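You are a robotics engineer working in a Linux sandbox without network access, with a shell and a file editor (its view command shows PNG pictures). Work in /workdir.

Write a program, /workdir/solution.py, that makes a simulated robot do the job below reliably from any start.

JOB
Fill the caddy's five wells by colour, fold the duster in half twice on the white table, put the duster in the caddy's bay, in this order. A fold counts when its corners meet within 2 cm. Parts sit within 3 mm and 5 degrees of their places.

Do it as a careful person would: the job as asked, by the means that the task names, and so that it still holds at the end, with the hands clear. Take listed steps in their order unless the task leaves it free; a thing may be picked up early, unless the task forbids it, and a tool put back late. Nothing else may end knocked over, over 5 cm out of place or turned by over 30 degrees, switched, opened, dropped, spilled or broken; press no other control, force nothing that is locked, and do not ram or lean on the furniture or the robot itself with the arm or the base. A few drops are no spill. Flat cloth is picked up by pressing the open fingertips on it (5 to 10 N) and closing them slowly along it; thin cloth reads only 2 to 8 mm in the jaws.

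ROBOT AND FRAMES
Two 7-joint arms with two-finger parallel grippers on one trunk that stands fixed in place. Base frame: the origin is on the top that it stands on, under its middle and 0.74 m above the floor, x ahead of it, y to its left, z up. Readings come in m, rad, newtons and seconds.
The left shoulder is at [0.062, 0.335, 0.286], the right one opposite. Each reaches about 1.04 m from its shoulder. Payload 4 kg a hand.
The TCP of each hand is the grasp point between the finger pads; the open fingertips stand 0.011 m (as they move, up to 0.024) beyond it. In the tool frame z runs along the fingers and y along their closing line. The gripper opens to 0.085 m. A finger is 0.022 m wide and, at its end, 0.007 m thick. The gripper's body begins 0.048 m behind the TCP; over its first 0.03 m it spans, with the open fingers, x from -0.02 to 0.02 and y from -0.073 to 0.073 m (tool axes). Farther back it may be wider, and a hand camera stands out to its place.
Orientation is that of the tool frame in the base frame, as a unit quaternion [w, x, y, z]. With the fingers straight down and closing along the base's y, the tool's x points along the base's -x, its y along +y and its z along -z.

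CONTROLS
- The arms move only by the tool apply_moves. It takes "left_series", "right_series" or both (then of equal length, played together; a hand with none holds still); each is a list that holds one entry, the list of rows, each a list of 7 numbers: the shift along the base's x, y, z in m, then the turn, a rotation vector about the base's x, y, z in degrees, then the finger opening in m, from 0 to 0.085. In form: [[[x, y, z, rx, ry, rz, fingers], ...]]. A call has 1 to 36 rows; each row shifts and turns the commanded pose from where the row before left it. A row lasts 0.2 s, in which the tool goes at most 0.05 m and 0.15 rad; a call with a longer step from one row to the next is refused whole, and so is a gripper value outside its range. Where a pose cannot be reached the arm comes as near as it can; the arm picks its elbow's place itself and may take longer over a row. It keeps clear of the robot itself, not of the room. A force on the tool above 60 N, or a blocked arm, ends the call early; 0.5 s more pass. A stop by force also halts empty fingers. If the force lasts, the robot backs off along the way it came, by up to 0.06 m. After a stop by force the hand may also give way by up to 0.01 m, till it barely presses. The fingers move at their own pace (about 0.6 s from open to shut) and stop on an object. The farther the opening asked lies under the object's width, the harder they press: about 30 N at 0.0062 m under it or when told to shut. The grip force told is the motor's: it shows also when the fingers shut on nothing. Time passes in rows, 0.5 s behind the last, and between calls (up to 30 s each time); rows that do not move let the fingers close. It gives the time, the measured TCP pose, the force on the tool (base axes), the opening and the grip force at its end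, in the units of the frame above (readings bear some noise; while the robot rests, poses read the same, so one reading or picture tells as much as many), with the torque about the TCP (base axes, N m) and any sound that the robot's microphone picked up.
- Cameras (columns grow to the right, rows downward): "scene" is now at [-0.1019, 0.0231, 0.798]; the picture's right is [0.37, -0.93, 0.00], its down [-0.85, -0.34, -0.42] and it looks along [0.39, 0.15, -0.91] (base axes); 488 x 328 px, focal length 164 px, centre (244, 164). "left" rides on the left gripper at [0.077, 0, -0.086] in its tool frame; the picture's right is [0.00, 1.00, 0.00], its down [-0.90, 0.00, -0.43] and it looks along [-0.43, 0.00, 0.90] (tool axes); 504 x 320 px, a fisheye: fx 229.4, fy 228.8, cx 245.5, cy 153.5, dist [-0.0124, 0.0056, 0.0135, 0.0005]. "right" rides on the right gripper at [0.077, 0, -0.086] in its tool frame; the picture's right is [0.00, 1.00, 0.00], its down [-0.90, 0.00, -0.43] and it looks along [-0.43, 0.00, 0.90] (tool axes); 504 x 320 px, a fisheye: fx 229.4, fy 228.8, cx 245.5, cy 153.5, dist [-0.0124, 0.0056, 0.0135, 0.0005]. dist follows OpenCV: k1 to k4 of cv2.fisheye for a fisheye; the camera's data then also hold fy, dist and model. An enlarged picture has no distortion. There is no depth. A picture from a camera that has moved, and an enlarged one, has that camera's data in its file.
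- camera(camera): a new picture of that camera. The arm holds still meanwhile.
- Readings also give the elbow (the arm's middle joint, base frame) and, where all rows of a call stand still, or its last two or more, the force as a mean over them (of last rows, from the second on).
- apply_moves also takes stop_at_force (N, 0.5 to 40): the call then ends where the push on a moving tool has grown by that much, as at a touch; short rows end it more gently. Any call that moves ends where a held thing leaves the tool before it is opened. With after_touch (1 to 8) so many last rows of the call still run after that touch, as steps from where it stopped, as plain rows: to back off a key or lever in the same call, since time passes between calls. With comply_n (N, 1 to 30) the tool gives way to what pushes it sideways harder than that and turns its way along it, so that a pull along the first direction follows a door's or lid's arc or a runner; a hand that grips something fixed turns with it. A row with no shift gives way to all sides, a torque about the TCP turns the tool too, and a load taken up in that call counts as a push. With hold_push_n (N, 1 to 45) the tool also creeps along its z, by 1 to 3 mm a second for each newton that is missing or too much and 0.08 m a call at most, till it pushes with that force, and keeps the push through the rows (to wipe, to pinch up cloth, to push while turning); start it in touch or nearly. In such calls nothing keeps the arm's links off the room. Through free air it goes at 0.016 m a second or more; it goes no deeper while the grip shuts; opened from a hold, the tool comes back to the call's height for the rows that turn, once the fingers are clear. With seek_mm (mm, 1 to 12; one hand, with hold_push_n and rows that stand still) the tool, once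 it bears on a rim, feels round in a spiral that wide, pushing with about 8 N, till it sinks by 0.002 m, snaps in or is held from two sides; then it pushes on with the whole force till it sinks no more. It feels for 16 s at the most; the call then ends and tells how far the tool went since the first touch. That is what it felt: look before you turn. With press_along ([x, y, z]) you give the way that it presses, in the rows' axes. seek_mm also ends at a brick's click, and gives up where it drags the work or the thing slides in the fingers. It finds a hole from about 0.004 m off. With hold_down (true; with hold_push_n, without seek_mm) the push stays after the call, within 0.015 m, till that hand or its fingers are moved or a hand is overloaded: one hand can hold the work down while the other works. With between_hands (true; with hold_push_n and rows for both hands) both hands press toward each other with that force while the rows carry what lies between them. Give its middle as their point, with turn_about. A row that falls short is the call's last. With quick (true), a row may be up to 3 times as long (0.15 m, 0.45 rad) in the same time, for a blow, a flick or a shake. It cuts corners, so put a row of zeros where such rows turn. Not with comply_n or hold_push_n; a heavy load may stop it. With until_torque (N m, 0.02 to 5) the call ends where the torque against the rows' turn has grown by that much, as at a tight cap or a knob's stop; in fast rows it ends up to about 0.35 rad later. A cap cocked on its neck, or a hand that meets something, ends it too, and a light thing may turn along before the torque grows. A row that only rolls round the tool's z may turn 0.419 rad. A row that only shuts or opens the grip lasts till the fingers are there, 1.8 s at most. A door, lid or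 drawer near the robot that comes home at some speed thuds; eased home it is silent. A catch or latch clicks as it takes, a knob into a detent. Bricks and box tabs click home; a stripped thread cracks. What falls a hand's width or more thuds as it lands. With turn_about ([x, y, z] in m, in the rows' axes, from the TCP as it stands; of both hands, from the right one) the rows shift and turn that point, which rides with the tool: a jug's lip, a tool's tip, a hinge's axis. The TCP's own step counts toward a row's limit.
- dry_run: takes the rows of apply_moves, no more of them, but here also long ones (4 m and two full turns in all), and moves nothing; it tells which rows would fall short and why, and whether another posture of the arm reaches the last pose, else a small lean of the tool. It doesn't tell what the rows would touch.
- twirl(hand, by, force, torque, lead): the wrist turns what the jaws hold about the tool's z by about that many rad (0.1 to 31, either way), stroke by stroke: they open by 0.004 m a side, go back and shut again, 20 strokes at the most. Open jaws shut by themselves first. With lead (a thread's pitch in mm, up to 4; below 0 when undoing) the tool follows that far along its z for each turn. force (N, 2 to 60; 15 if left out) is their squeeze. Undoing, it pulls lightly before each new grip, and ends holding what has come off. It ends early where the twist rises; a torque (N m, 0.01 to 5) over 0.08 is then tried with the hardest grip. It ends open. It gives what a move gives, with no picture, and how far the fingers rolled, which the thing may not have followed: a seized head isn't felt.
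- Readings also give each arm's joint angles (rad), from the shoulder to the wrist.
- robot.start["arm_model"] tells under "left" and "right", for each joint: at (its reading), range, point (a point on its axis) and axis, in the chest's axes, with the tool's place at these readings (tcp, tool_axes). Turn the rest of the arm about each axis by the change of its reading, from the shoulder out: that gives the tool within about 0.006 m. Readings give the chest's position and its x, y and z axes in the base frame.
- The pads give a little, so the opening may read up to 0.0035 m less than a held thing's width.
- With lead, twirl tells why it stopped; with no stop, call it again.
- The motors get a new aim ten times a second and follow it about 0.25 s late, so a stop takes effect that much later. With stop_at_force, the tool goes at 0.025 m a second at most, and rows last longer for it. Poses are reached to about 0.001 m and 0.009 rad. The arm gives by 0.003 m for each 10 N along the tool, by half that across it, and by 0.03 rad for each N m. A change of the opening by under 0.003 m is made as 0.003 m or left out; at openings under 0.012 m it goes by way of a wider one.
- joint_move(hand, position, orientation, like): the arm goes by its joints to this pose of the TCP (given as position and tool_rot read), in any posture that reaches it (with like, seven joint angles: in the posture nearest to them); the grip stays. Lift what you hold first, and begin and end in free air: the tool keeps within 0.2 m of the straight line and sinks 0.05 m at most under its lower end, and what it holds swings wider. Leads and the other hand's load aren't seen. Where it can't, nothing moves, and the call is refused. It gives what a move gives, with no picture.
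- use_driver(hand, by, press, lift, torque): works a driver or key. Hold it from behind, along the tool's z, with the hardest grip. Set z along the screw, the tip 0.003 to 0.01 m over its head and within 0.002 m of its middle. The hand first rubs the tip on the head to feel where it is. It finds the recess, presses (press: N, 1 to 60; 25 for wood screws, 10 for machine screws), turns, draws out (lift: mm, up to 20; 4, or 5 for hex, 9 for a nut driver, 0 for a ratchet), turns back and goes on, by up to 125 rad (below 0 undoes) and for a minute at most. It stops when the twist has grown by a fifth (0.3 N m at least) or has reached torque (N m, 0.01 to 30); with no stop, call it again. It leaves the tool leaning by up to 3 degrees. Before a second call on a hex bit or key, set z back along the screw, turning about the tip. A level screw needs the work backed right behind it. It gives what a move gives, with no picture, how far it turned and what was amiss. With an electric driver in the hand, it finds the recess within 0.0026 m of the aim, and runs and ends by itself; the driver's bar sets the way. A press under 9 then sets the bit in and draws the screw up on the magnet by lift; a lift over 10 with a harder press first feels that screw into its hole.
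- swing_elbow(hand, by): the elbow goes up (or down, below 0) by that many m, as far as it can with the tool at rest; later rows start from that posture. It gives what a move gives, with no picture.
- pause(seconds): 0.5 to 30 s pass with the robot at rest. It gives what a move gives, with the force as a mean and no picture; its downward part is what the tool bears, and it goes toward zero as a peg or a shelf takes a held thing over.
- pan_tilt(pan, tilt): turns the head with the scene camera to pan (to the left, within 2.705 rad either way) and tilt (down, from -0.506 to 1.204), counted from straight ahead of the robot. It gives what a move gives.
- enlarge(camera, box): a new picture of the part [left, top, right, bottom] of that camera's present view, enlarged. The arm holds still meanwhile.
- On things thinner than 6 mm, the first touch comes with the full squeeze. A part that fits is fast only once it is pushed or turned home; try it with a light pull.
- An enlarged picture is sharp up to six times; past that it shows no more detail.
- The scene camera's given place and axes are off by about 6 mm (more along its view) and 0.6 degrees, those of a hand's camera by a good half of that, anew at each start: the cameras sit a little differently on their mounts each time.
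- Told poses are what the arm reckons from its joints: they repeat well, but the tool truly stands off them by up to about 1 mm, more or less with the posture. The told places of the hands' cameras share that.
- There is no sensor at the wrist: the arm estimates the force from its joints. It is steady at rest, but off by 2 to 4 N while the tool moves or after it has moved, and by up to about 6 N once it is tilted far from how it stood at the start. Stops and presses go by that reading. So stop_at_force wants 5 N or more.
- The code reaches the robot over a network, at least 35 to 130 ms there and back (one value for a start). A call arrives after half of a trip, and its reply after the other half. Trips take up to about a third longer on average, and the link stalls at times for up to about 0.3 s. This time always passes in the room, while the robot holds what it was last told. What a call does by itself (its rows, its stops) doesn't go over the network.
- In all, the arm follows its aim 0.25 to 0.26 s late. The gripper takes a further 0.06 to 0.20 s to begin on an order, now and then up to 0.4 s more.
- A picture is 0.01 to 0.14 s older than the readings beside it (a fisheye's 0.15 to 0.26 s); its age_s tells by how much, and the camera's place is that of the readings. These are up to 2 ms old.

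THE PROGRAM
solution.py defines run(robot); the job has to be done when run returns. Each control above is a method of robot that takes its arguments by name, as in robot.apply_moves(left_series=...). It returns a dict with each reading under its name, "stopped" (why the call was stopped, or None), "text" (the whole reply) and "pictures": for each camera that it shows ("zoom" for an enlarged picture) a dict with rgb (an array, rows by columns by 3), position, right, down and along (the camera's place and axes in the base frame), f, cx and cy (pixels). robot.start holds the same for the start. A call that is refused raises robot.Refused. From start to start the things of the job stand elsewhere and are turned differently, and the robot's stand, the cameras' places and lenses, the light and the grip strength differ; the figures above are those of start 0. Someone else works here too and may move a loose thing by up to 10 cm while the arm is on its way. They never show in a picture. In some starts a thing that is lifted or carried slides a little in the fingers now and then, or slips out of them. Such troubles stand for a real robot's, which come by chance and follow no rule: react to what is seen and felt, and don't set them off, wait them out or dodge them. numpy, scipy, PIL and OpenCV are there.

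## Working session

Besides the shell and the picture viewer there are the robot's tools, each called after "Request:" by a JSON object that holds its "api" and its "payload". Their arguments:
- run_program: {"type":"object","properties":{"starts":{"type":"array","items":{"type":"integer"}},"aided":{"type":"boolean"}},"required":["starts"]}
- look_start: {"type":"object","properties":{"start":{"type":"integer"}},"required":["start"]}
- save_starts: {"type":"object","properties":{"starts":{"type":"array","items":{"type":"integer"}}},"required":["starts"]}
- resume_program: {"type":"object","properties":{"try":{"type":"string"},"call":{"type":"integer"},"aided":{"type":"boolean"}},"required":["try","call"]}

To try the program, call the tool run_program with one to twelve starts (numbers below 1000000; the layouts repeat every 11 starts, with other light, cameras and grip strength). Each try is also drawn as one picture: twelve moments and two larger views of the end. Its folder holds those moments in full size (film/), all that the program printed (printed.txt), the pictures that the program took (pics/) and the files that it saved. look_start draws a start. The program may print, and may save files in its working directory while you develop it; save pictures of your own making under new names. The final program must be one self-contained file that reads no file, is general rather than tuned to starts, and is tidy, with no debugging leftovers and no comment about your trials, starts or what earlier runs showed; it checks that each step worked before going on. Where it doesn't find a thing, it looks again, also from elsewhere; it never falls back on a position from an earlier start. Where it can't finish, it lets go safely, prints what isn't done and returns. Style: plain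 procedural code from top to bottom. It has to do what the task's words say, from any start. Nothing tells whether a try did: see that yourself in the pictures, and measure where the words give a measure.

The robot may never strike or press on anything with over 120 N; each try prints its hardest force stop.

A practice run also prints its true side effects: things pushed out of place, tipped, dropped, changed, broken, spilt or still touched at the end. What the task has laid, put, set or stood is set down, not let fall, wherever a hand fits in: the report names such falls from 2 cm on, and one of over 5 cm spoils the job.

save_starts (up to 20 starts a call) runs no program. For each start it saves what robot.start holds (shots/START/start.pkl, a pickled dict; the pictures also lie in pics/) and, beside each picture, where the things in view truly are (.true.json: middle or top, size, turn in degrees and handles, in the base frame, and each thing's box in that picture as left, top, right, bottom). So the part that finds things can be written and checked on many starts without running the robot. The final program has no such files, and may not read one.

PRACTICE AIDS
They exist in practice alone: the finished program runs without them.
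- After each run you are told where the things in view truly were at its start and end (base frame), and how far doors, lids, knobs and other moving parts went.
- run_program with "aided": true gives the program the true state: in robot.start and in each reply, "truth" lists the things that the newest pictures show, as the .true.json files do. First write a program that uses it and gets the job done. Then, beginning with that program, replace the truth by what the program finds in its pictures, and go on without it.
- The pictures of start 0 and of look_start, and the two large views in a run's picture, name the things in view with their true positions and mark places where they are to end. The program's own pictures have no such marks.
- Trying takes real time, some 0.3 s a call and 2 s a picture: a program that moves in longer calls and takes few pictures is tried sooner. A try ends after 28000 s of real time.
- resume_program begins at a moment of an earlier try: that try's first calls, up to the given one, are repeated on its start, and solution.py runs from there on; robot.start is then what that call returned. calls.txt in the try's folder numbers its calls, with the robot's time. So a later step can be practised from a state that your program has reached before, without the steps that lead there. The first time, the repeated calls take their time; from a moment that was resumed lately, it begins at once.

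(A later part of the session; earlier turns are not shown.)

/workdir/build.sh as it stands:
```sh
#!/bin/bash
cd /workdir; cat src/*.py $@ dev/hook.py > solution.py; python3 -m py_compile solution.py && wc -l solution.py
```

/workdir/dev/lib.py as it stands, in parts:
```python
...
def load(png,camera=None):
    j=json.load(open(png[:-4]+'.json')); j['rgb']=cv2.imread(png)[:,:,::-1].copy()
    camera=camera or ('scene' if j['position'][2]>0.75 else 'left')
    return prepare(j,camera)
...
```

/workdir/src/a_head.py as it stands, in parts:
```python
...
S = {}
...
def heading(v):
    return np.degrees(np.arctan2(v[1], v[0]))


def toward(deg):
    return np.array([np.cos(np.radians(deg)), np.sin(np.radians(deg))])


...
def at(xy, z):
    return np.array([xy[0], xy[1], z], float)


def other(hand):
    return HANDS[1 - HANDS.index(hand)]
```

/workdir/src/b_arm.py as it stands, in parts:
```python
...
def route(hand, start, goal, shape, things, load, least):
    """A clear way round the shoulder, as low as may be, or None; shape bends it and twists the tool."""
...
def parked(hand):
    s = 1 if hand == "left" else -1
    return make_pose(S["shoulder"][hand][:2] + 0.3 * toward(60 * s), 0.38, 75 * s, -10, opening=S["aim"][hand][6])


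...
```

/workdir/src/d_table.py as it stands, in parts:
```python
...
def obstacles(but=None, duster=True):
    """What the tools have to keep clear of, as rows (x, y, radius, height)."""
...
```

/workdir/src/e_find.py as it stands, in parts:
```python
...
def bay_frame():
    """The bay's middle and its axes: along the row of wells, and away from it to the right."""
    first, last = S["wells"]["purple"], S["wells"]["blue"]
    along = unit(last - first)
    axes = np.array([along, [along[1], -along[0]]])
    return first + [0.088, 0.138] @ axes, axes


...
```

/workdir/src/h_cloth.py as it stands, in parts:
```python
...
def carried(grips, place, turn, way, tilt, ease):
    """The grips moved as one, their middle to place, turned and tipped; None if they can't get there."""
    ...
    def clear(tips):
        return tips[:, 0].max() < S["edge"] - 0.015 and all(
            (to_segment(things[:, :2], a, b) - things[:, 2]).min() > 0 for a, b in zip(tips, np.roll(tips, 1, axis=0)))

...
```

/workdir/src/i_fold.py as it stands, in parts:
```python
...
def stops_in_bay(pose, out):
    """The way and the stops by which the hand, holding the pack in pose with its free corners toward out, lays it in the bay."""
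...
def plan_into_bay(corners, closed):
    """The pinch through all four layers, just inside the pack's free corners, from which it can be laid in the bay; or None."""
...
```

```bash
cd /workdir; cat > /tmp/r3.py <<'E'
exec(open('/workdir/dev/lib.py').read())
import time
np.set_printoptions(precision=3,suppress=True,linewidth=200)
for f in sys.argv[1:]:
    d=pickle.load(open('/workdir/runs/'+f+'/end.pkl','rb')); S.clear(); S.update(d); S["heap"]=np.zeros((0,4))
    print(f,S['near'],S['edge'],bay_frame()[0],S['leaflet']); hand=S['near']; S['aim'][other(hand)]=parked(other(hand))
    for m in ([0.31,0],[0.25,0.1],[0.38,-0.05]):
      for o in (45,135,-135,-45):
        out=toward(o); m=np.array(m); corners=np.array([m+0.11*toward(o+k*90) for k in range(4)])
        t=time.time(); plan=plan_into_bay(corners,2)
        if not plan: print(m,o,None); continue
        way,stops=stops_in_bay(plan['pose'],out)
        things=obstacles(duster=False); things[:, 2] += 0.07 * (things[:, 3] < 0.5)
        start=carried({hand: plan['pose']}, at(plan['pose'][:2] - 0.06 * out, 0.2), 0, out, 0, 30)[hand]
        zs=[]
        for sh in itertools.product((0,-0.14,-0.07,0.07,0.14),(0,-0.14,-0.07,0.07,0.14),(0,-50,50)):
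            r=route(hand,start,stops[0][hand],sh,things,0.16,0.2)
            if r is not None: zs.append(r[:,2].max())
        print(m,o,'yaw',plan['pose'][3:6],'way',round(heading(way)),stops[0][hand][3:6],stops[-1][hand][3:6],len(zs),min(zs) if zs else None,round(time.time()-t,1))
E
python3 /tmp/r3.py 010_start4 010_start10 010_start2 010_start7
```

```text
010_start4 left 0.4875000000000004 [0.326 0.574] [-0.088  0.397  1.37 ]
[0.31 0.  ] 45 yaw [-45.   0.   0.] way 135 [44.914  0.     0.   ] [44.914  0.     0.   ] 75 0.20400000000000001 0.4
[0.31 0.  ] 135 yaw [45.  0.  0.] way 135 [44.914  0.     0.   ] [44.914  0.     0.   ] 75 0.20400000000000001 0.5
[0.31 0.  ] -135 yaw [-45.   0.   0.] way -135 [-45.086   0.      0.   ] [-45.086   0.      0.   ] 75 0.20400000000000001 0.5
[0.31 0.  ] -45 yaw [45.  0.  0.] way -135 [-45.086   0.      0.   ] [-45.086   0.      0.   ] 75 0.20400000000000001 0.5
[0.25 0.1 ] 45 yaw [-45.  10.   0.] way 135 [44.914  0.     0.   ] [44.914  0.     0.   ] 75 0.20400000000000001 0.4
[0.25 0.1 ] 135 yaw [ 45. -10.   0.] way 135 [44.914  0.     0.   ] [44.914  0.     0.   ] 75 0.20400000000000001 0.5
[0.25 0.1 ] -135 yaw [-45.   0.   0.] way -135 [-45.086   0.      0.   ] [-45.086   0.      0.   ] 75 0.20400000000000001 0.4
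[0.25 0.1 ] -45 yaw [45.  0.  0.] way -135 [-45.086   0.      0.   ] [-45.086   0.      0.   ] 75 0.20400000000000001 0.5
[ 0.38 -0.05] 45 yaw [-45.   0.   0.] way 135 [44.914  0.     0.   ] [44.914  0.     0.   ] 75 0.20400000000000001 0.4
[ 0.38 -0.05] 135 yaw [45.  0.  0.] way 135 [44.914  0.     0.   ] [44.914  0.     0.   ] 75 0.20400000000000001 0.4
[ 0.38 -0.05] -135 yaw [-45.   0.   0.] way -135 [-45.086   0.      0.   ] [-45.086   0.      0.   ] 75 0.20400000000000001 0.4
[ 0.38 -0.05] -45 yaw [45.  0.  0.] way -135 [-45.086   0.      0.   ] [-45.086   0.      0.   ] 75 0.20400000000000001 0.5
010_start10 right 0.6050000000000004 [ 0.077 -0.574] [  0.388  -0.469 190.646]
[0.31 0.  ] 45 yaw [135.   0.   0.] way -45 [44.962  0.     0.   ] [ 44.962 -10.      0.   ] 50 0.4473331867500278 1.0
[0.31 0.  ] 135 yaw [45.  0.  0.] way -45 [-135.038    0.       0.   ] [-135.038   10.       0.   ] 68 0.4556255119318029 1.0
[0.31 0.  ] -135 yaw [-45.   0.   0.] way -45 [44.962  0.     0.   ] [ 44.962 -10.      0.   ] 63 0.4569810641967336 1.0
[0.31 0.  ] -45 yaw [45.  0.  0.] way -45 [44.962  0.     0.   ] [ 44.962 -10.      0.   ] 69 0.4530862067868372 0.9
[0.25 0.1 ] 45 yaw [-45.   0.   0.] way -45 [-135.038    0.       0.   ] [-135.038   10.       0.   ] 68 0.45185525474419663 1.0
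[0.25 0.1 ] 135 yaw [45.  0.  0.] way -45 [-135.038    0.       0.   ] [-135.038   10.       0.   ] 59 0.4560682777487216 1.1
[0.25 0.1 ] -135 yaw [-45.   0.   0.] way -45 [44.962  0.     0.   ] [ 44.962 -10.      0.   ] 54 0.457 1.1
[0.25 0.1 ] -45 yaw [45.  0.  0.] way -45 [44.962  0.     0.   ] [ 44.962 -10.      0.   ] 62 0.4562669005832599 1.1
[ 0.38 -0.05] 45 yaw [-45.   0.   0.] way -45 [-135.038    0.       0.   ] [-135.038   10.       0.   ] 73 0.457 0.9
[ 0.38 -0.05] 135 yaw [45.  0.  0.] way -45 [-135.038    0.       0.   ] [-135.038   10.       0.   ] 59 0.457 0.8
[ 0.38 -0.05] -135 yaw [-45.   0.   0.] way -45 [44.962  0.     0.   ] [ 44.962 -10.      0.   ] 58 0.457 0.9
[ 0.38 -0.05] -45 yaw [45.  0.  0.] way -45 [44.962  0.     0.   ] [ 44.962 -10.      0.   ] 66 0.457 0.8
010_start2 right 0.6050000000000004 [ 0.076 -0.576] [  0.414  -0.349 190.061]
[0.31 0.  ] 45 yaw [135.   0.   0.] way -45 [45.424  0.     0.   ] [ 45.424 -10.      0.   ] 50 0.431698043707754 0.9
[0.31 0.  ] 135 yaw [45.  0.  0.] way -45 [-134.576    0.       0.   ] [-134.576   10.       0.   ] 68 0.45091650036266634 0.9
[0.31 0.  ] -135 yaw [-45.   0.   0.] way -45 [45.424  0.     0.   ] [ 45.424 -10.      0.   ] 63 0.4541401188981612 0.9
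[0.31 0.  ] -45 yaw [45.  0.  0.] way -45 [45.424  0.     0.   ] [ 45.424 -10.      0.   ] 68 0.4394433254085524 0.9
[0.25 0.1 ] 45 yaw [-45.   0.   0.] way -45 [-134.576    0.       0.   ] [-134.576   10.       0.   ] 68 0.4346116581803249 0.9
[0.25 0.1 ] 135 yaw [45.  0.  0.] way -45 [-134.576    0.       0.   ] [-134.576   10.       0.   ] 59 0.45000070419505933 0.9
[0.25 0.1 ] -135 yaw [-45.   0.   0.] way -45 [45.424  0.     0.   ] [ 45.424 -10.      0.   ] 54 0.4549324766537945 0.9
[0.25 0.1 ] -45 yaw [45.  0.  0.] way -45 [45.424  0.     0.   ] [ 45.424 -10.      0.   ] 61 0.4478753446276897 0.9
[ 0.38 -0.05] 45 yaw [-45.   0.   0.] way -45 [-134.576    0.       0.   ] [-134.576   10.       0.   ] 73 0.457 0.9
[ 0.38 -0.05] 135 yaw [45.  0.  0.] way -45 [-134.576    0.       0.   ] [-134.576   10.       0.   ] 58 0.457 0.9
[ 0.38 -0.05] -135 yaw [135.   0.   0.] way -45 [-134.576    0.       0.   ] [-134.576   10.       0.   ] 64 0.457 0.9
[ 0.38 -0.05] -45 None
010_start7 left 0.4400000000000003 [0.272 0.524] [-0.143  0.267 -1.15 ]
[0.31 0.  ] 45 yaw [-45.   0.   0.] way 135 [45.002  0.     0.   ] [45.002  0.     0.   ] 75 0.20400000000000001 0.4
[0.31 0.  ] 135 yaw [45.  0.  0.] way 135 [45.002  0.     0.   ] [45.002  0.     0.   ] 75 0.20400000000000001 0.4
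[0.31 0.  ] -135 yaw [-45.   0.   0.] way 45 [135.002   0.      0.   ] [135.002   0.      0.   ] 75 0.27114356668587863 0.4
[0.31 0.  ] -45 yaw [-135.    0.    0.] way 135 [45.002  0.     0.   ] [45.002  0.     0.   ] 75 0.20400000000000001 0.4
[0.25 0.1 ] 45 yaw [-45.  10.   0.] way 135 [45.002  0.     0.   ] [45.002  0.     0.   ] 75 0.20400000000000001 0.4
[0.25 0.1 ] 135 yaw [ 45. -10.   0.] way 135 [45.002  0.     0.   ] [45.002  0.     0.   ] 75 0.20400000000000001 0.4
[0.25 0.1 ] -135 yaw [-45.   0.   0.] way 45 [135.002   0.      0.   ] [135.002   0.      0.   ] 69 0.27496069301390386 0.4
[0.25 0.1 ] -45 yaw [-135.    0.    0.] way 135 [45.002  0.     0.   ] [45.002  0.     0.   ] 75 0.20400000000000001 0.4
[ 0.38 -0.05] 45 yaw [-45.   0.   0.] way 135 [45.002  0.     0.   ] [45.002  0.     0.   ] 75 0.20400000000000001 0.3
[ 0.38 -0.05] 135 yaw [45.  0.  0.] way 135 [45.002  0.     0.   ] [45.002  0.     0.   ] 75 0.20400000000000001 0.4
[ 0.38 -0.05] -135 yaw [-45.   0.   0.] way 45 [135.002   0.      0.   ] [135.002   0.      0.   ] 75 0.268927272703868 0.4
[ 0.38 -0.05] -45 yaw [-135.    0.    0.] way 135 [45.002  0.     0.   ] [45.002  0.     0.   ] 75 0.20400000000000001 0.3
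```

```bash
cd /workdir; ./build.sh
```

```text
2260 solution.py
```

Request:
{"api": "run_program", "payload": {"starts": [0,1,2,3,4,5,6,7,8,9,10], "aided": true}}

```text
start 0: the program ran to its end; ended at 974 s after 602 calls; force stops 0; side effects: none; picture: runs/065_start0/film.png
truly, at the start (base frame, m): glue stick middle [0.2, -0.156, 0.046], turned 148.0 degrees; oil bottle middle [0.321, -0.166, 0.044], turned 172.0 degrees; nozzle tube middle [0.341, 0.064, 0.031], turned -173.0 degrees; paste bottle middle [0.297, 0.059, 0.035], turned 175.0 degrees; grease pot middle [0.155, -0.233, 0.025], turned 61.0 degrees; duster middle [0.21, 0.152, 0.023], its own corners [[0.247, 0.157, 0.001], [0.182, 0.23, 0.001], [0.243, 0.175, 0.001], [0.152, 0.025, 0.001]], 18% lying open; white table top [0.09, 0.2, 0.0], turned -90.0 degrees; caddy's bay top [0.273, 0.525, 0.004], turned -90.0 degrees; care caddy middle [0.24, 0.525, 0.011], turned 90.0 degrees
truly, at the end (base frame, m): glue stick middle [0.138, 0.434, 0.05], turned -51.0 degrees; oil bottle middle [0.138, 0.478, 0.048], turned -171.0 degrees; nozzle tube middle [0.137, 0.519, 0.035], turned -79.0 degrees; paste bottle middle [0.137, 0.558, 0.039], turned -47.0 degrees; grease pot middle [0.137, 0.606, 0.029], turned 71.0 degrees; duster middle [0.275, 0.525, 0.01], its own corners [[0.286, 0.531, 0.005], [0.209, 0.596, 0.005], [0.207, 0.595, 0.006], [0.2, 0.59, 0.02]], 24% lying open; white table top [0.09, 0.2, 0.0], turned -90.0 degrees; caddy's bay top [0.274, 0.523, 0.004], turned -90.0 degrees; care caddy middle [0.242, 0.523, 0.011], turned 90.0 degrees

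start 1: the program ran to its end; ended at 548 s after 410 calls; force stops 0; side effects: none; picture: runs/065_start1/film.png
truly, at the start (base frame, m): glue stick middle [0.164, -0.013, 0.046], turned -62.0 degrees; oil bottle middle [0.273, -0.199, 0.044], turned -73.0 degrees; nozzle tube middle [0.386, 0.027, 0.031], turned 91.0 degrees; paste bottle middle [0.239, -0.145, 0.035], turned 139.0 degrees; grease pot middle [0.345, -0.156, 0.025], turned 98.0 degrees; duster middle [0.313, 0.157, 0.023], its own corners [[0.365, 0.163, 0.001], [0.3, 0.26, 0.001], [0.365, 0.179, 0.041], [0.243, 0.056, 0.001]], 20% lying open; white table top [0.14, 0.2, 0.0], turned -90.0 degrees; caddy's bay top [0.322, 0.525, 0.004], turned -90.0 degrees; care caddy middle [0.29, 0.525, 0.011], turned 90.0 degrees
truly, at the end (base frame, m): glue stick middle [0.187, 0.443, 0.05], turned 55.0 degrees; grease pot middle [0.16, 0.158, 0.025], turned -44.0 degrees; duster middle [0.313, 0.157, 0.023], its own corners [[0.365, 0.163, 0.001], [0.3, 0.26, 0.001], [0.365, 0.179, 0.041], [0.243, 0.056, 0.001]], 20% lying open; white table top [0.14, 0.2, 0.0], turned -90.0 degrees; caddy's bay top [0.325, 0.528, 0.004], turned -91.0 degrees; leaflet middle [-0.097, 0.36, 0.133], turned 90.0 degrees; care caddy middle [0.293, 0.529, 0.011], turned 89.0 degrees
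Not done: the grease pot did not get into its well

start 2: the program ran to its end; ended at 2509 s after 1257 calls; force stops 1, the hardest at 60 N; side effects: ck cloth is still touched; picture: runs/065_start2/film.png
truly, at the start (base frame, m): glue stick middle [0.101, 0.189, 0.046], turned -61.0 degrees; oil bottle middle [0.393, -0.032, 0.044], turned 77.0 degrees; nozzle tube middle [0.083, 0.021, 0.031], turned 101.0 degrees; paste bottle middle [0.193, 0.009, 0.035], turned 27.0 degrees; grease pot middle [0.304, 0.18, 0.025], turned 8.0 degrees; duster middle [0.121, -0.193, 0.019], its own corners [[0.087, -0.216, 0.001], [0.179, -0.256, 0.001], [0.076, -0.241, 0.001], [0.1, -0.056, 0.001]], 21% lying open; white table top [0.26, -0.25, 0.0], turned 90.0 degrees; caddy's bay top [0.078, -0.575, 0.004], turned 90.0 degrees; leaflet middle [0.429, -0.343, 0.133], turned -80.0 degrees
truly, at the end (base frame, m): glue stick middle [0.215, -0.487, 0.05], turned -86.0 degrees; oil bottle middle [0.215, -0.531, 0.048], turned 87.0 degrees; paste bottle middle [0.215, -0.612, 0.039], turned 3.0 degrees; grease pot middle [0.215, -0.659, 0.029], turned 11.0 degrees; duster middle [0.532, 0.112, 0.221], its own corners [[0.5, 0.273, 0.279], [0.538, 0.022, 0.294], [0.454, 0.055, 0.159], [0.53, 0.187, 0.051]], 16% lying open; white table top [0.26, -0.25, 0.0], turned 90.0 degrees; caddy's bay top [0.078, -0.575, 0.004], turned 90.0 degrees
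Not done: the duster is not folded and in the bay

start 3: the program ran to its end; ended at 2937 s after 1442 calls; force stops 0; side effects: ck cloth is still touched; picture: runs/065_start3/film.png
truly, at the start (base frame, m): glue stick middle [0.175, -0.187, 0.046], turned -120.0 degrees; oil bottle middle [0.348, -0.262, 0.044], turned -55.0 degrees; nozzle tube middle [0.2, -0.097, 0.031], turned 152.0 degrees; paste bottle middle [0.142, -0.119, 0.035], turned 180.0 degrees; grease pot middle [0.17, -0.031, 0.025], turned -135.0 degrees; duster middle [0.239, 0.192, 0.022], its own corners [[0.286, 0.185, 0.001], [0.235, 0.277, 0.001], [0.283, 0.231, 0.066], [0.191, 0.05, 0.001]], 20% lying open; white table top [0.09, 0.2, 0.0], turned -90.0 degrees; caddy's bay top [0.273, 0.525, 0.004], turned -90.0 degrees; care caddy middle [0.24, 0.525, 0.011], turned 90.0 degrees
truly, at the end (base frame, m): glue stick middle [0.13, 0.444, 0.05], turned 51.0 degrees; oil bottle middle [0.132, 0.487, 0.048], turned -107.0 degrees; nozzle tube middle [0.132, 0.529, 0.035], turned 169.0 degrees; paste bottle middle [0.132, 0.569, 0.039], turned -11.0 degrees; grease pot middle [0.132, 0.615, 0.029], turned 62.0 degrees; duster middle [0.259, -0.139, 0.015], its own corners [[0.251, -0.137, 0.001], [0.23, -0.111, 0.009], [0.24, 0.017, 0.004], [0.215, -0.168, 0.01]], 20% lying open; white table top [0.09, 0.2, 0.0], turned -90.0 degrees; caddy's bay top [0.269, 0.529, 0.004], turned -91.0 degrees
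Not done: the duster is not folded and in the bay

start 4: the program ran to its end; ended at 2634 s after 1324 calls; force stops 0; side effects: none; picture: runs/065_start4/film.png
truly, at the start (base frame, m): glue stick middle [0.225, -0.04, 0.046], turned -166.0 degrees; oil bottle middle [0.364, 0.069, 0.044], turned -101.0 degrees; nozzle tube middle [0.066, -0.2, 0.031], turned 100.0 degrees; paste bottle middle [0.392, -0.232, 0.035], turned -137.0 degrees; grease pot middle [0.186, 0.043, 0.025], turned 23.0 degrees; duster middle [0.295, 0.25, 0.021], its own corners [[0.33, 0.265, 0.001], [0.254, 0.355, 0.001], [0.351, 0.279, 0.001], [0.233, 0.133, 0.001]], 24% lying open; white table top [0.14, 0.25, 0.0], turned -90.0 degrees; caddy's bay top [0.323, 0.575, 0.004], turned -90.0 degrees; care caddy middle [0.29, 0.575, 0.011], turned 90.0 degrees
truly, at the end (base frame, m): grease pot middle [0.187, 0.655, 0.029], turned 179.0 degrees; duster middle [0.319, 0.0, 0.002], its own corners [[0.472, 0.146, 0.001], [0.18, 0.126, 0.013], [0.17, -0.154, 0.014], [0.481, -0.15, 0.001]], 96% lying open; white table top [0.14, 0.25, 0.0], turned -90.0 degrees; caddy's bay top [0.324, 0.574, 0.004], turned -90.0 degrees
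Not done: the duster is not folded and in the bay

start 5: the program ran to its end; ended at 459 s after 355 calls; force stops 0; side effects: none; picture: runs/065_start5/film.png
truly, at the start (base frame, m): glue stick middle [0.399, -0.113, 0.046], turned 24.0 degrees; oil bottle middle [0.136, -0.067, 0.044], turned 113.0 degrees; nozzle tube middle [0.057, -0.186, 0.031], turned -156.0 degrees; paste bottle middle [0.291, -0.051, 0.035], turned 125.0 degrees; grease pot middle [0.36, -0.196, 0.025], turned 2.0 degrees; duster middle [0.194, 0.183, 0.02], its own corners [[0.241, 0.183, 0.001], [0.206, 0.267, 0.001], [0.252, 0.182, 0.009], [0.159, 0.054, 0.001]], 22% lying open; white table top [0.09, 0.2, 0.0], turned -90.0 degrees; caddy's bay top [0.272, 0.525, 0.004], turned -90.0 degrees; care caddy middle [0.24, 0.525, 0.011], turned 90.0 degrees
truly, at the end (base frame, m): glue stick middle [0.134, 0.437, 0.05], turned 47.0 degrees; oil bottle middle [0.136, -0.067, 0.044], turned 113.0 degrees; nozzle tube middle [0.057, -0.186, 0.031], turned -156.0 degrees; paste bottle middle [0.291, -0.051, 0.035], turned 125.0 degrees; grease pot middle [0.36, -0.196, 0.025], turned 2.0 degrees; duster middle [0.193, 0.183, 0.019], its own corners [[0.241, 0.183, 0.001], [0.206, 0.267, 0.001], [0.256, 0.19, 0.012], [0.159, 0.054, 0.001]], 22% lying open; white table top [0.09, 0.2, 0.0], turned -90.0 degrees; caddy's bay top [0.273, 0.526, 0.004], turned -90.0 degrees; care caddy middle [0.24, 0.526, 0.011], turned 90.0 degrees
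Not done: the glue stick did not get into its well

start 6: the program ran to its end; ended at 2395 s after 1241 calls; force stops 0; side effects: ck cloth is still touched; picture: runs/065_start6/film.png
truly, at the start (base frame, m): glue stick middle [0.192, -0.19, 0.046], turned -105.0 degrees; oil bottle middle [0.142, -0.022, 0.044], turned 65.0 degrees; nozzle tube middle [0.192, -0.247, 0.031], turned 102.0 degrees; paste bottle middle [0.303, -0.017, 0.035], turned 100.0 degrees; grease pot middle [0.247, -0.221, 0.025], turned -171.0 degrees; duster middle [0.189, 0.199, 0.027], its own corners [[0.253, 0.183, 0.004], [0.197, 0.267, 0.001], [0.245, 0.222, 0.059], [0.17, 0.071, 0.001]], 21% lying open; white table top [0.09, 0.2, 0.0], turned -90.0 degrees; caddy's bay top [0.273, 0.525, 0.004], turned -90.0 degrees; care caddy middle [0.24, 0.525, 0.011], turned 90.0 degrees
truly, at the end (base frame, m): grease pot middle [0.134, 0.61, 0.029], turned 5.0 degrees; duster middle [0.338, 0.0, 0.005], its own corners [[0.275, -0.155, 0.008], [0.324, -0.127, 0.001], [0.284, 0.137, 0.001], [0.3, 0.131, 0.001]], 42% lying open; white table top [0.09, 0.2, 0.0], turned -90.0 degrees; caddy's bay top [0.272, 0.527, 0.004], turned -90.0 degrees; care caddy middle [0.239, 0.527, 0.011], turned 90.0 degrees
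Not done: the duster is not folded and in the bay

start 7: the program ran to its end; ended at 2891 s after 1487 calls; force stops 0; side effects: ck cloth is still touched; picture: runs/065_start7/film.png
truly, at the start (base frame, m): glue stick middle [0.264, -0.217, 0.046], turned 178.0 degrees; oil bottle middle [0.276, -0.042, 0.044], turned 107.0 degrees; nozzle tube middle [0.12, -0.145, 0.031], turned 101.0 degrees; paste bottle middle [0.344, -0.031, 0.035], turned 20.0 degrees; grease pot middle [0.243, -0.106, 0.025], turned -117.0 degrees; duster middle [0.244, 0.222, 0.019], its own corners [[0.285, 0.235, 0.001], [0.192, 0.279, 0.001], [0.274, 0.278, 0.025], [0.281, 0.085, 0.001]], 21% lying open; white table top [0.09, 0.2, 0.0], turned -90.0 degrees; caddy's bay top [0.273, 0.525, 0.004], turned -90.0 degrees; care caddy middle [0.24, 0.525, 0.011], turned 90.0 degrees
truly, at the end (base frame, m): grease pot middle [0.134, 0.604, 0.029], turned 40.0 degrees; duster middle [0.339, -0.023, 0.006], its own corners [[0.337, -0.205, 0.012], [0.414, -0.153, 0.003], [0.427, 0.14, 0.009], [0.211, 0.06, 0.001]], 55% lying open; white table top [0.09, 0.2, 0.0], turned -90.0 degrees; caddy's bay top [0.273, 0.523, 0.004], turned -90.0 degrees; leaflet middle [-0.15, 0.266, 0.133], turned 89.0 degrees
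Not done: the duster is not folded and in the bay

start 8: the program ran to its end; ended at 2400 s after 1201 calls; force stops 1, the hardest at 60 N; side effects: none; picture: runs/065_start8/film.png
truly, at the start (base frame, m): glue stick middle [0.052, 0.071, 0.046], turned -71.0 degrees; oil bottle middle [0.038, -0.105, 0.044], turned -138.0 degrees; nozzle tube middle [0.018, 0.173, 0.031], turned 85.0 degrees; paste bottle middle [0.144, 0.093, 0.035], turned 139.0 degrees; grease pot middle [0.166, 0.221, 0.025], turned -125.0 degrees; duster middle [0.181, -0.198, 0.018], its own corners [[0.146, -0.193, 0.001], [0.191, -0.289, 0.001], [0.112, -0.189, 0.016], [0.256, -0.068, 0.001]], 21% lying open; white table top [0.26, -0.25, 0.0], turned 90.0 degrees; caddy's bay top [0.078, -0.575, 0.004], turned 90.0 degrees; leaflet middle [0.414, -0.446, 0.133], turned -83.0 degrees; care caddy middle [0.11, -0.575, 0.011], turned -90.0 degrees
truly, at the end (base frame, m): glue stick middle [0.215, -0.488, 0.05], turned 139.0 degrees; paste bottle middle [0.214, -0.613, 0.039], turned 121.0 degrees; grease pot middle [0.215, -0.658, 0.029], turned 175.0 degrees; duster middle [0.444, 0.008, 0.009], its own corners [[0.34, -0.099, 0.001], [0.484, 0.092, 0.001], [0.364, 0.118, 0.005], [0.402, -0.102, 0.001]], 44% lying open; white table top [0.26, -0.25, 0.0], turned 90.0 degrees; caddy's bay top [0.077, -0.575, 0.004], turned 90.0 degrees; leaflet middle [0.414, -0.446, 0.133], turned -83.0 degrees
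Not done: the duster is not folded and in the bay

start 9: the program ran to its end; ended at 398 s after 332 calls; force stops 0; side effects: none; picture: runs/065_start9/film.png
truly, at the start (base frame, m): glue stick middle [0.407, 0.006, 0.046], turned 58.0 degrees; oil bottle middle [0.279, 0.029, 0.044], turned 135.0 degrees; nozzle tube middle [0.089, 0.097, 0.031], turned -44.0 degrees; paste bottle middle [0.116, -0.143, 0.035], turned -83.0 degrees; grease pot middle [0.224, -0.139, 0.025], turned -49.0 degrees; duster middle [0.305, 0.26, 0.019], its own corners [[0.35, 0.271, 0.001], [0.277, 0.361, 0.001], [0.365, 0.286, 0.018], [0.252, 0.136, 0.001]], 22% lying open; white table top [0.14, 0.3, 0.0], turned -90.0 degrees; caddy's bay top [0.323, 0.625, 0.004], turned -90.0 degrees; care caddy middle [0.29, 0.625, 0.011], turned 90.0 degrees
truly, at the end (base frame, m): glue stick middle [0.187, 0.535, 0.05], turned -169.0 degrees; nozzle tube middle [0.161, 0.118, 0.031], turned -121.0 degrees; paste bottle middle [0.116, -0.143, 0.035], turned -83.0 degrees; grease pot middle [0.224, -0.139, 0.025], turned -49.0 degrees; duster middle [0.305, 0.26, 0.019], its own corners [[0.35, 0.271, 0.001], [0.277, 0.361, 0.001], [0.365, 0.286, 0.018], [0.252, 0.136, 0.001]], 22% lying open; white table top [0.14, 0.3, 0.0], turned -90.0 degrees
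Not done: the nozzle tube did not get into its well

start 10: the program ran to its end; ended at 1642 s after 846 calls; force stops 0; side effects: none; picture: runs/065_start10/film.png
truly, at the start (base frame, m): glue stick middle [0.096, 0.21, 0.046], turned -122.0 degrees; oil bottle middle [0.022, 0.089, 0.044], turned -69.0 degrees; nozzle tube middle [0.336, 0.059, 0.031], turned -142.0 degrees; paste bottle middle [0.186, 0.105, 0.035], turned 133.0 degrees; grease pot middle [0.304, -0.061, 0.025], turned -121.0 degrees; duster middle [0.165, -0.214, 0.019], its own corners [[0.135, -0.237, 0.001], [0.222, -0.288, 0.001], [0.116, -0.268, 0.001], [0.118, -0.106, 0.001]], 21% lying open; white table top [0.26, -0.25, 0.0], turned 90.0 degrees; caddy's bay top [0.078, -0.575, 0.004], turned 90.0 degrees; leaflet middle [0.41, -0.47, 0.133], turned -82.0 degrees
truly, at the end (base frame, m): glue stick middle [0.214, -0.488, 0.05], turned -148.0 degrees; oil bottle middle [0.215, -0.53, 0.048], turned 137.0 degrees; nozzle tube middle [0.216, -0.573, 0.035], turned -151.0 degrees; paste bottle middle [0.214, -0.613, 0.039], turned 120.0 degrees; grease pot middle [0.216, -0.658, 0.029], turned -124.0 degrees; duster middle [0.408, 0.003, 0.01], its own corners [[0.56, -0.125, 0.001], [0.331, -0.063, 0.018], [0.235, 0.111, 0.005], [0.468, 0.094, 0.001]], 45% lying open; white table top [0.26, -0.25, 0.0], turned 90.0 degrees; caddy's bay top [0.078, -0.575, 0.004], turned 90.0 degrees; leaflet middle [0.41, -0.47, 0.133], turned -82.0 degrees; care caddy middle [0.11, -0.575, 0.011], turned -90.0 degrees
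Not done: the duster is not folded and in the bay
```

```bash
cd /workdir; ls; ls runs | tail -30; wc -l src/*.py; cat dev/log.sh; cat build.sh
```

```text
__pycache__
build.sh
dev
pics
runs
shots
solution.py
src
start0
046_start4
047_start4
048_start4
049_start4
050_start2
051_start4
052_start4
053_start4
054_start4
055_start4
056_start4
057_start4
058_start4
059_start4
060_start4
061_start4
062_start4
063_start4
064_start4
065_start0
065_start1
065_start10
065_start2
065_start3
065_start4
065_start5
065_start6
065_start7
065_start8
065_start9
    49 src/a_head.py
   368 src/b_arm.py
   161 src/c_see.py
   101 src/d_table.py
   299 src/e_find.py
   391 src/f_wells.py
   194 src/g_duster.py
   259 src/h_cloth.py
   333 src/i_fold.py
    43 src/z_run.py
  2198 total
#!/bin/bash
# usage: log.sh dir [from-pattern]
sed 's/array//g; s/np.float64//g; s/np.float32//g; s/[()]//g; s/  */ /g; s/\(\.[0-9][0-9][0-9][0-9]\)[0-9]*/\1/g' /workdir/runs/$1/log.txt | sed -n "/${2:-.}/,\$p" | grep -v -e "${3:-XXXX}" | cut -c1-${4:-210}
#!/bin/bash
cd /workdir; cat src/*.py $@ dev/hook.py > solution.py; python3 -m py_compile solution.py && wc -l solution.py
```

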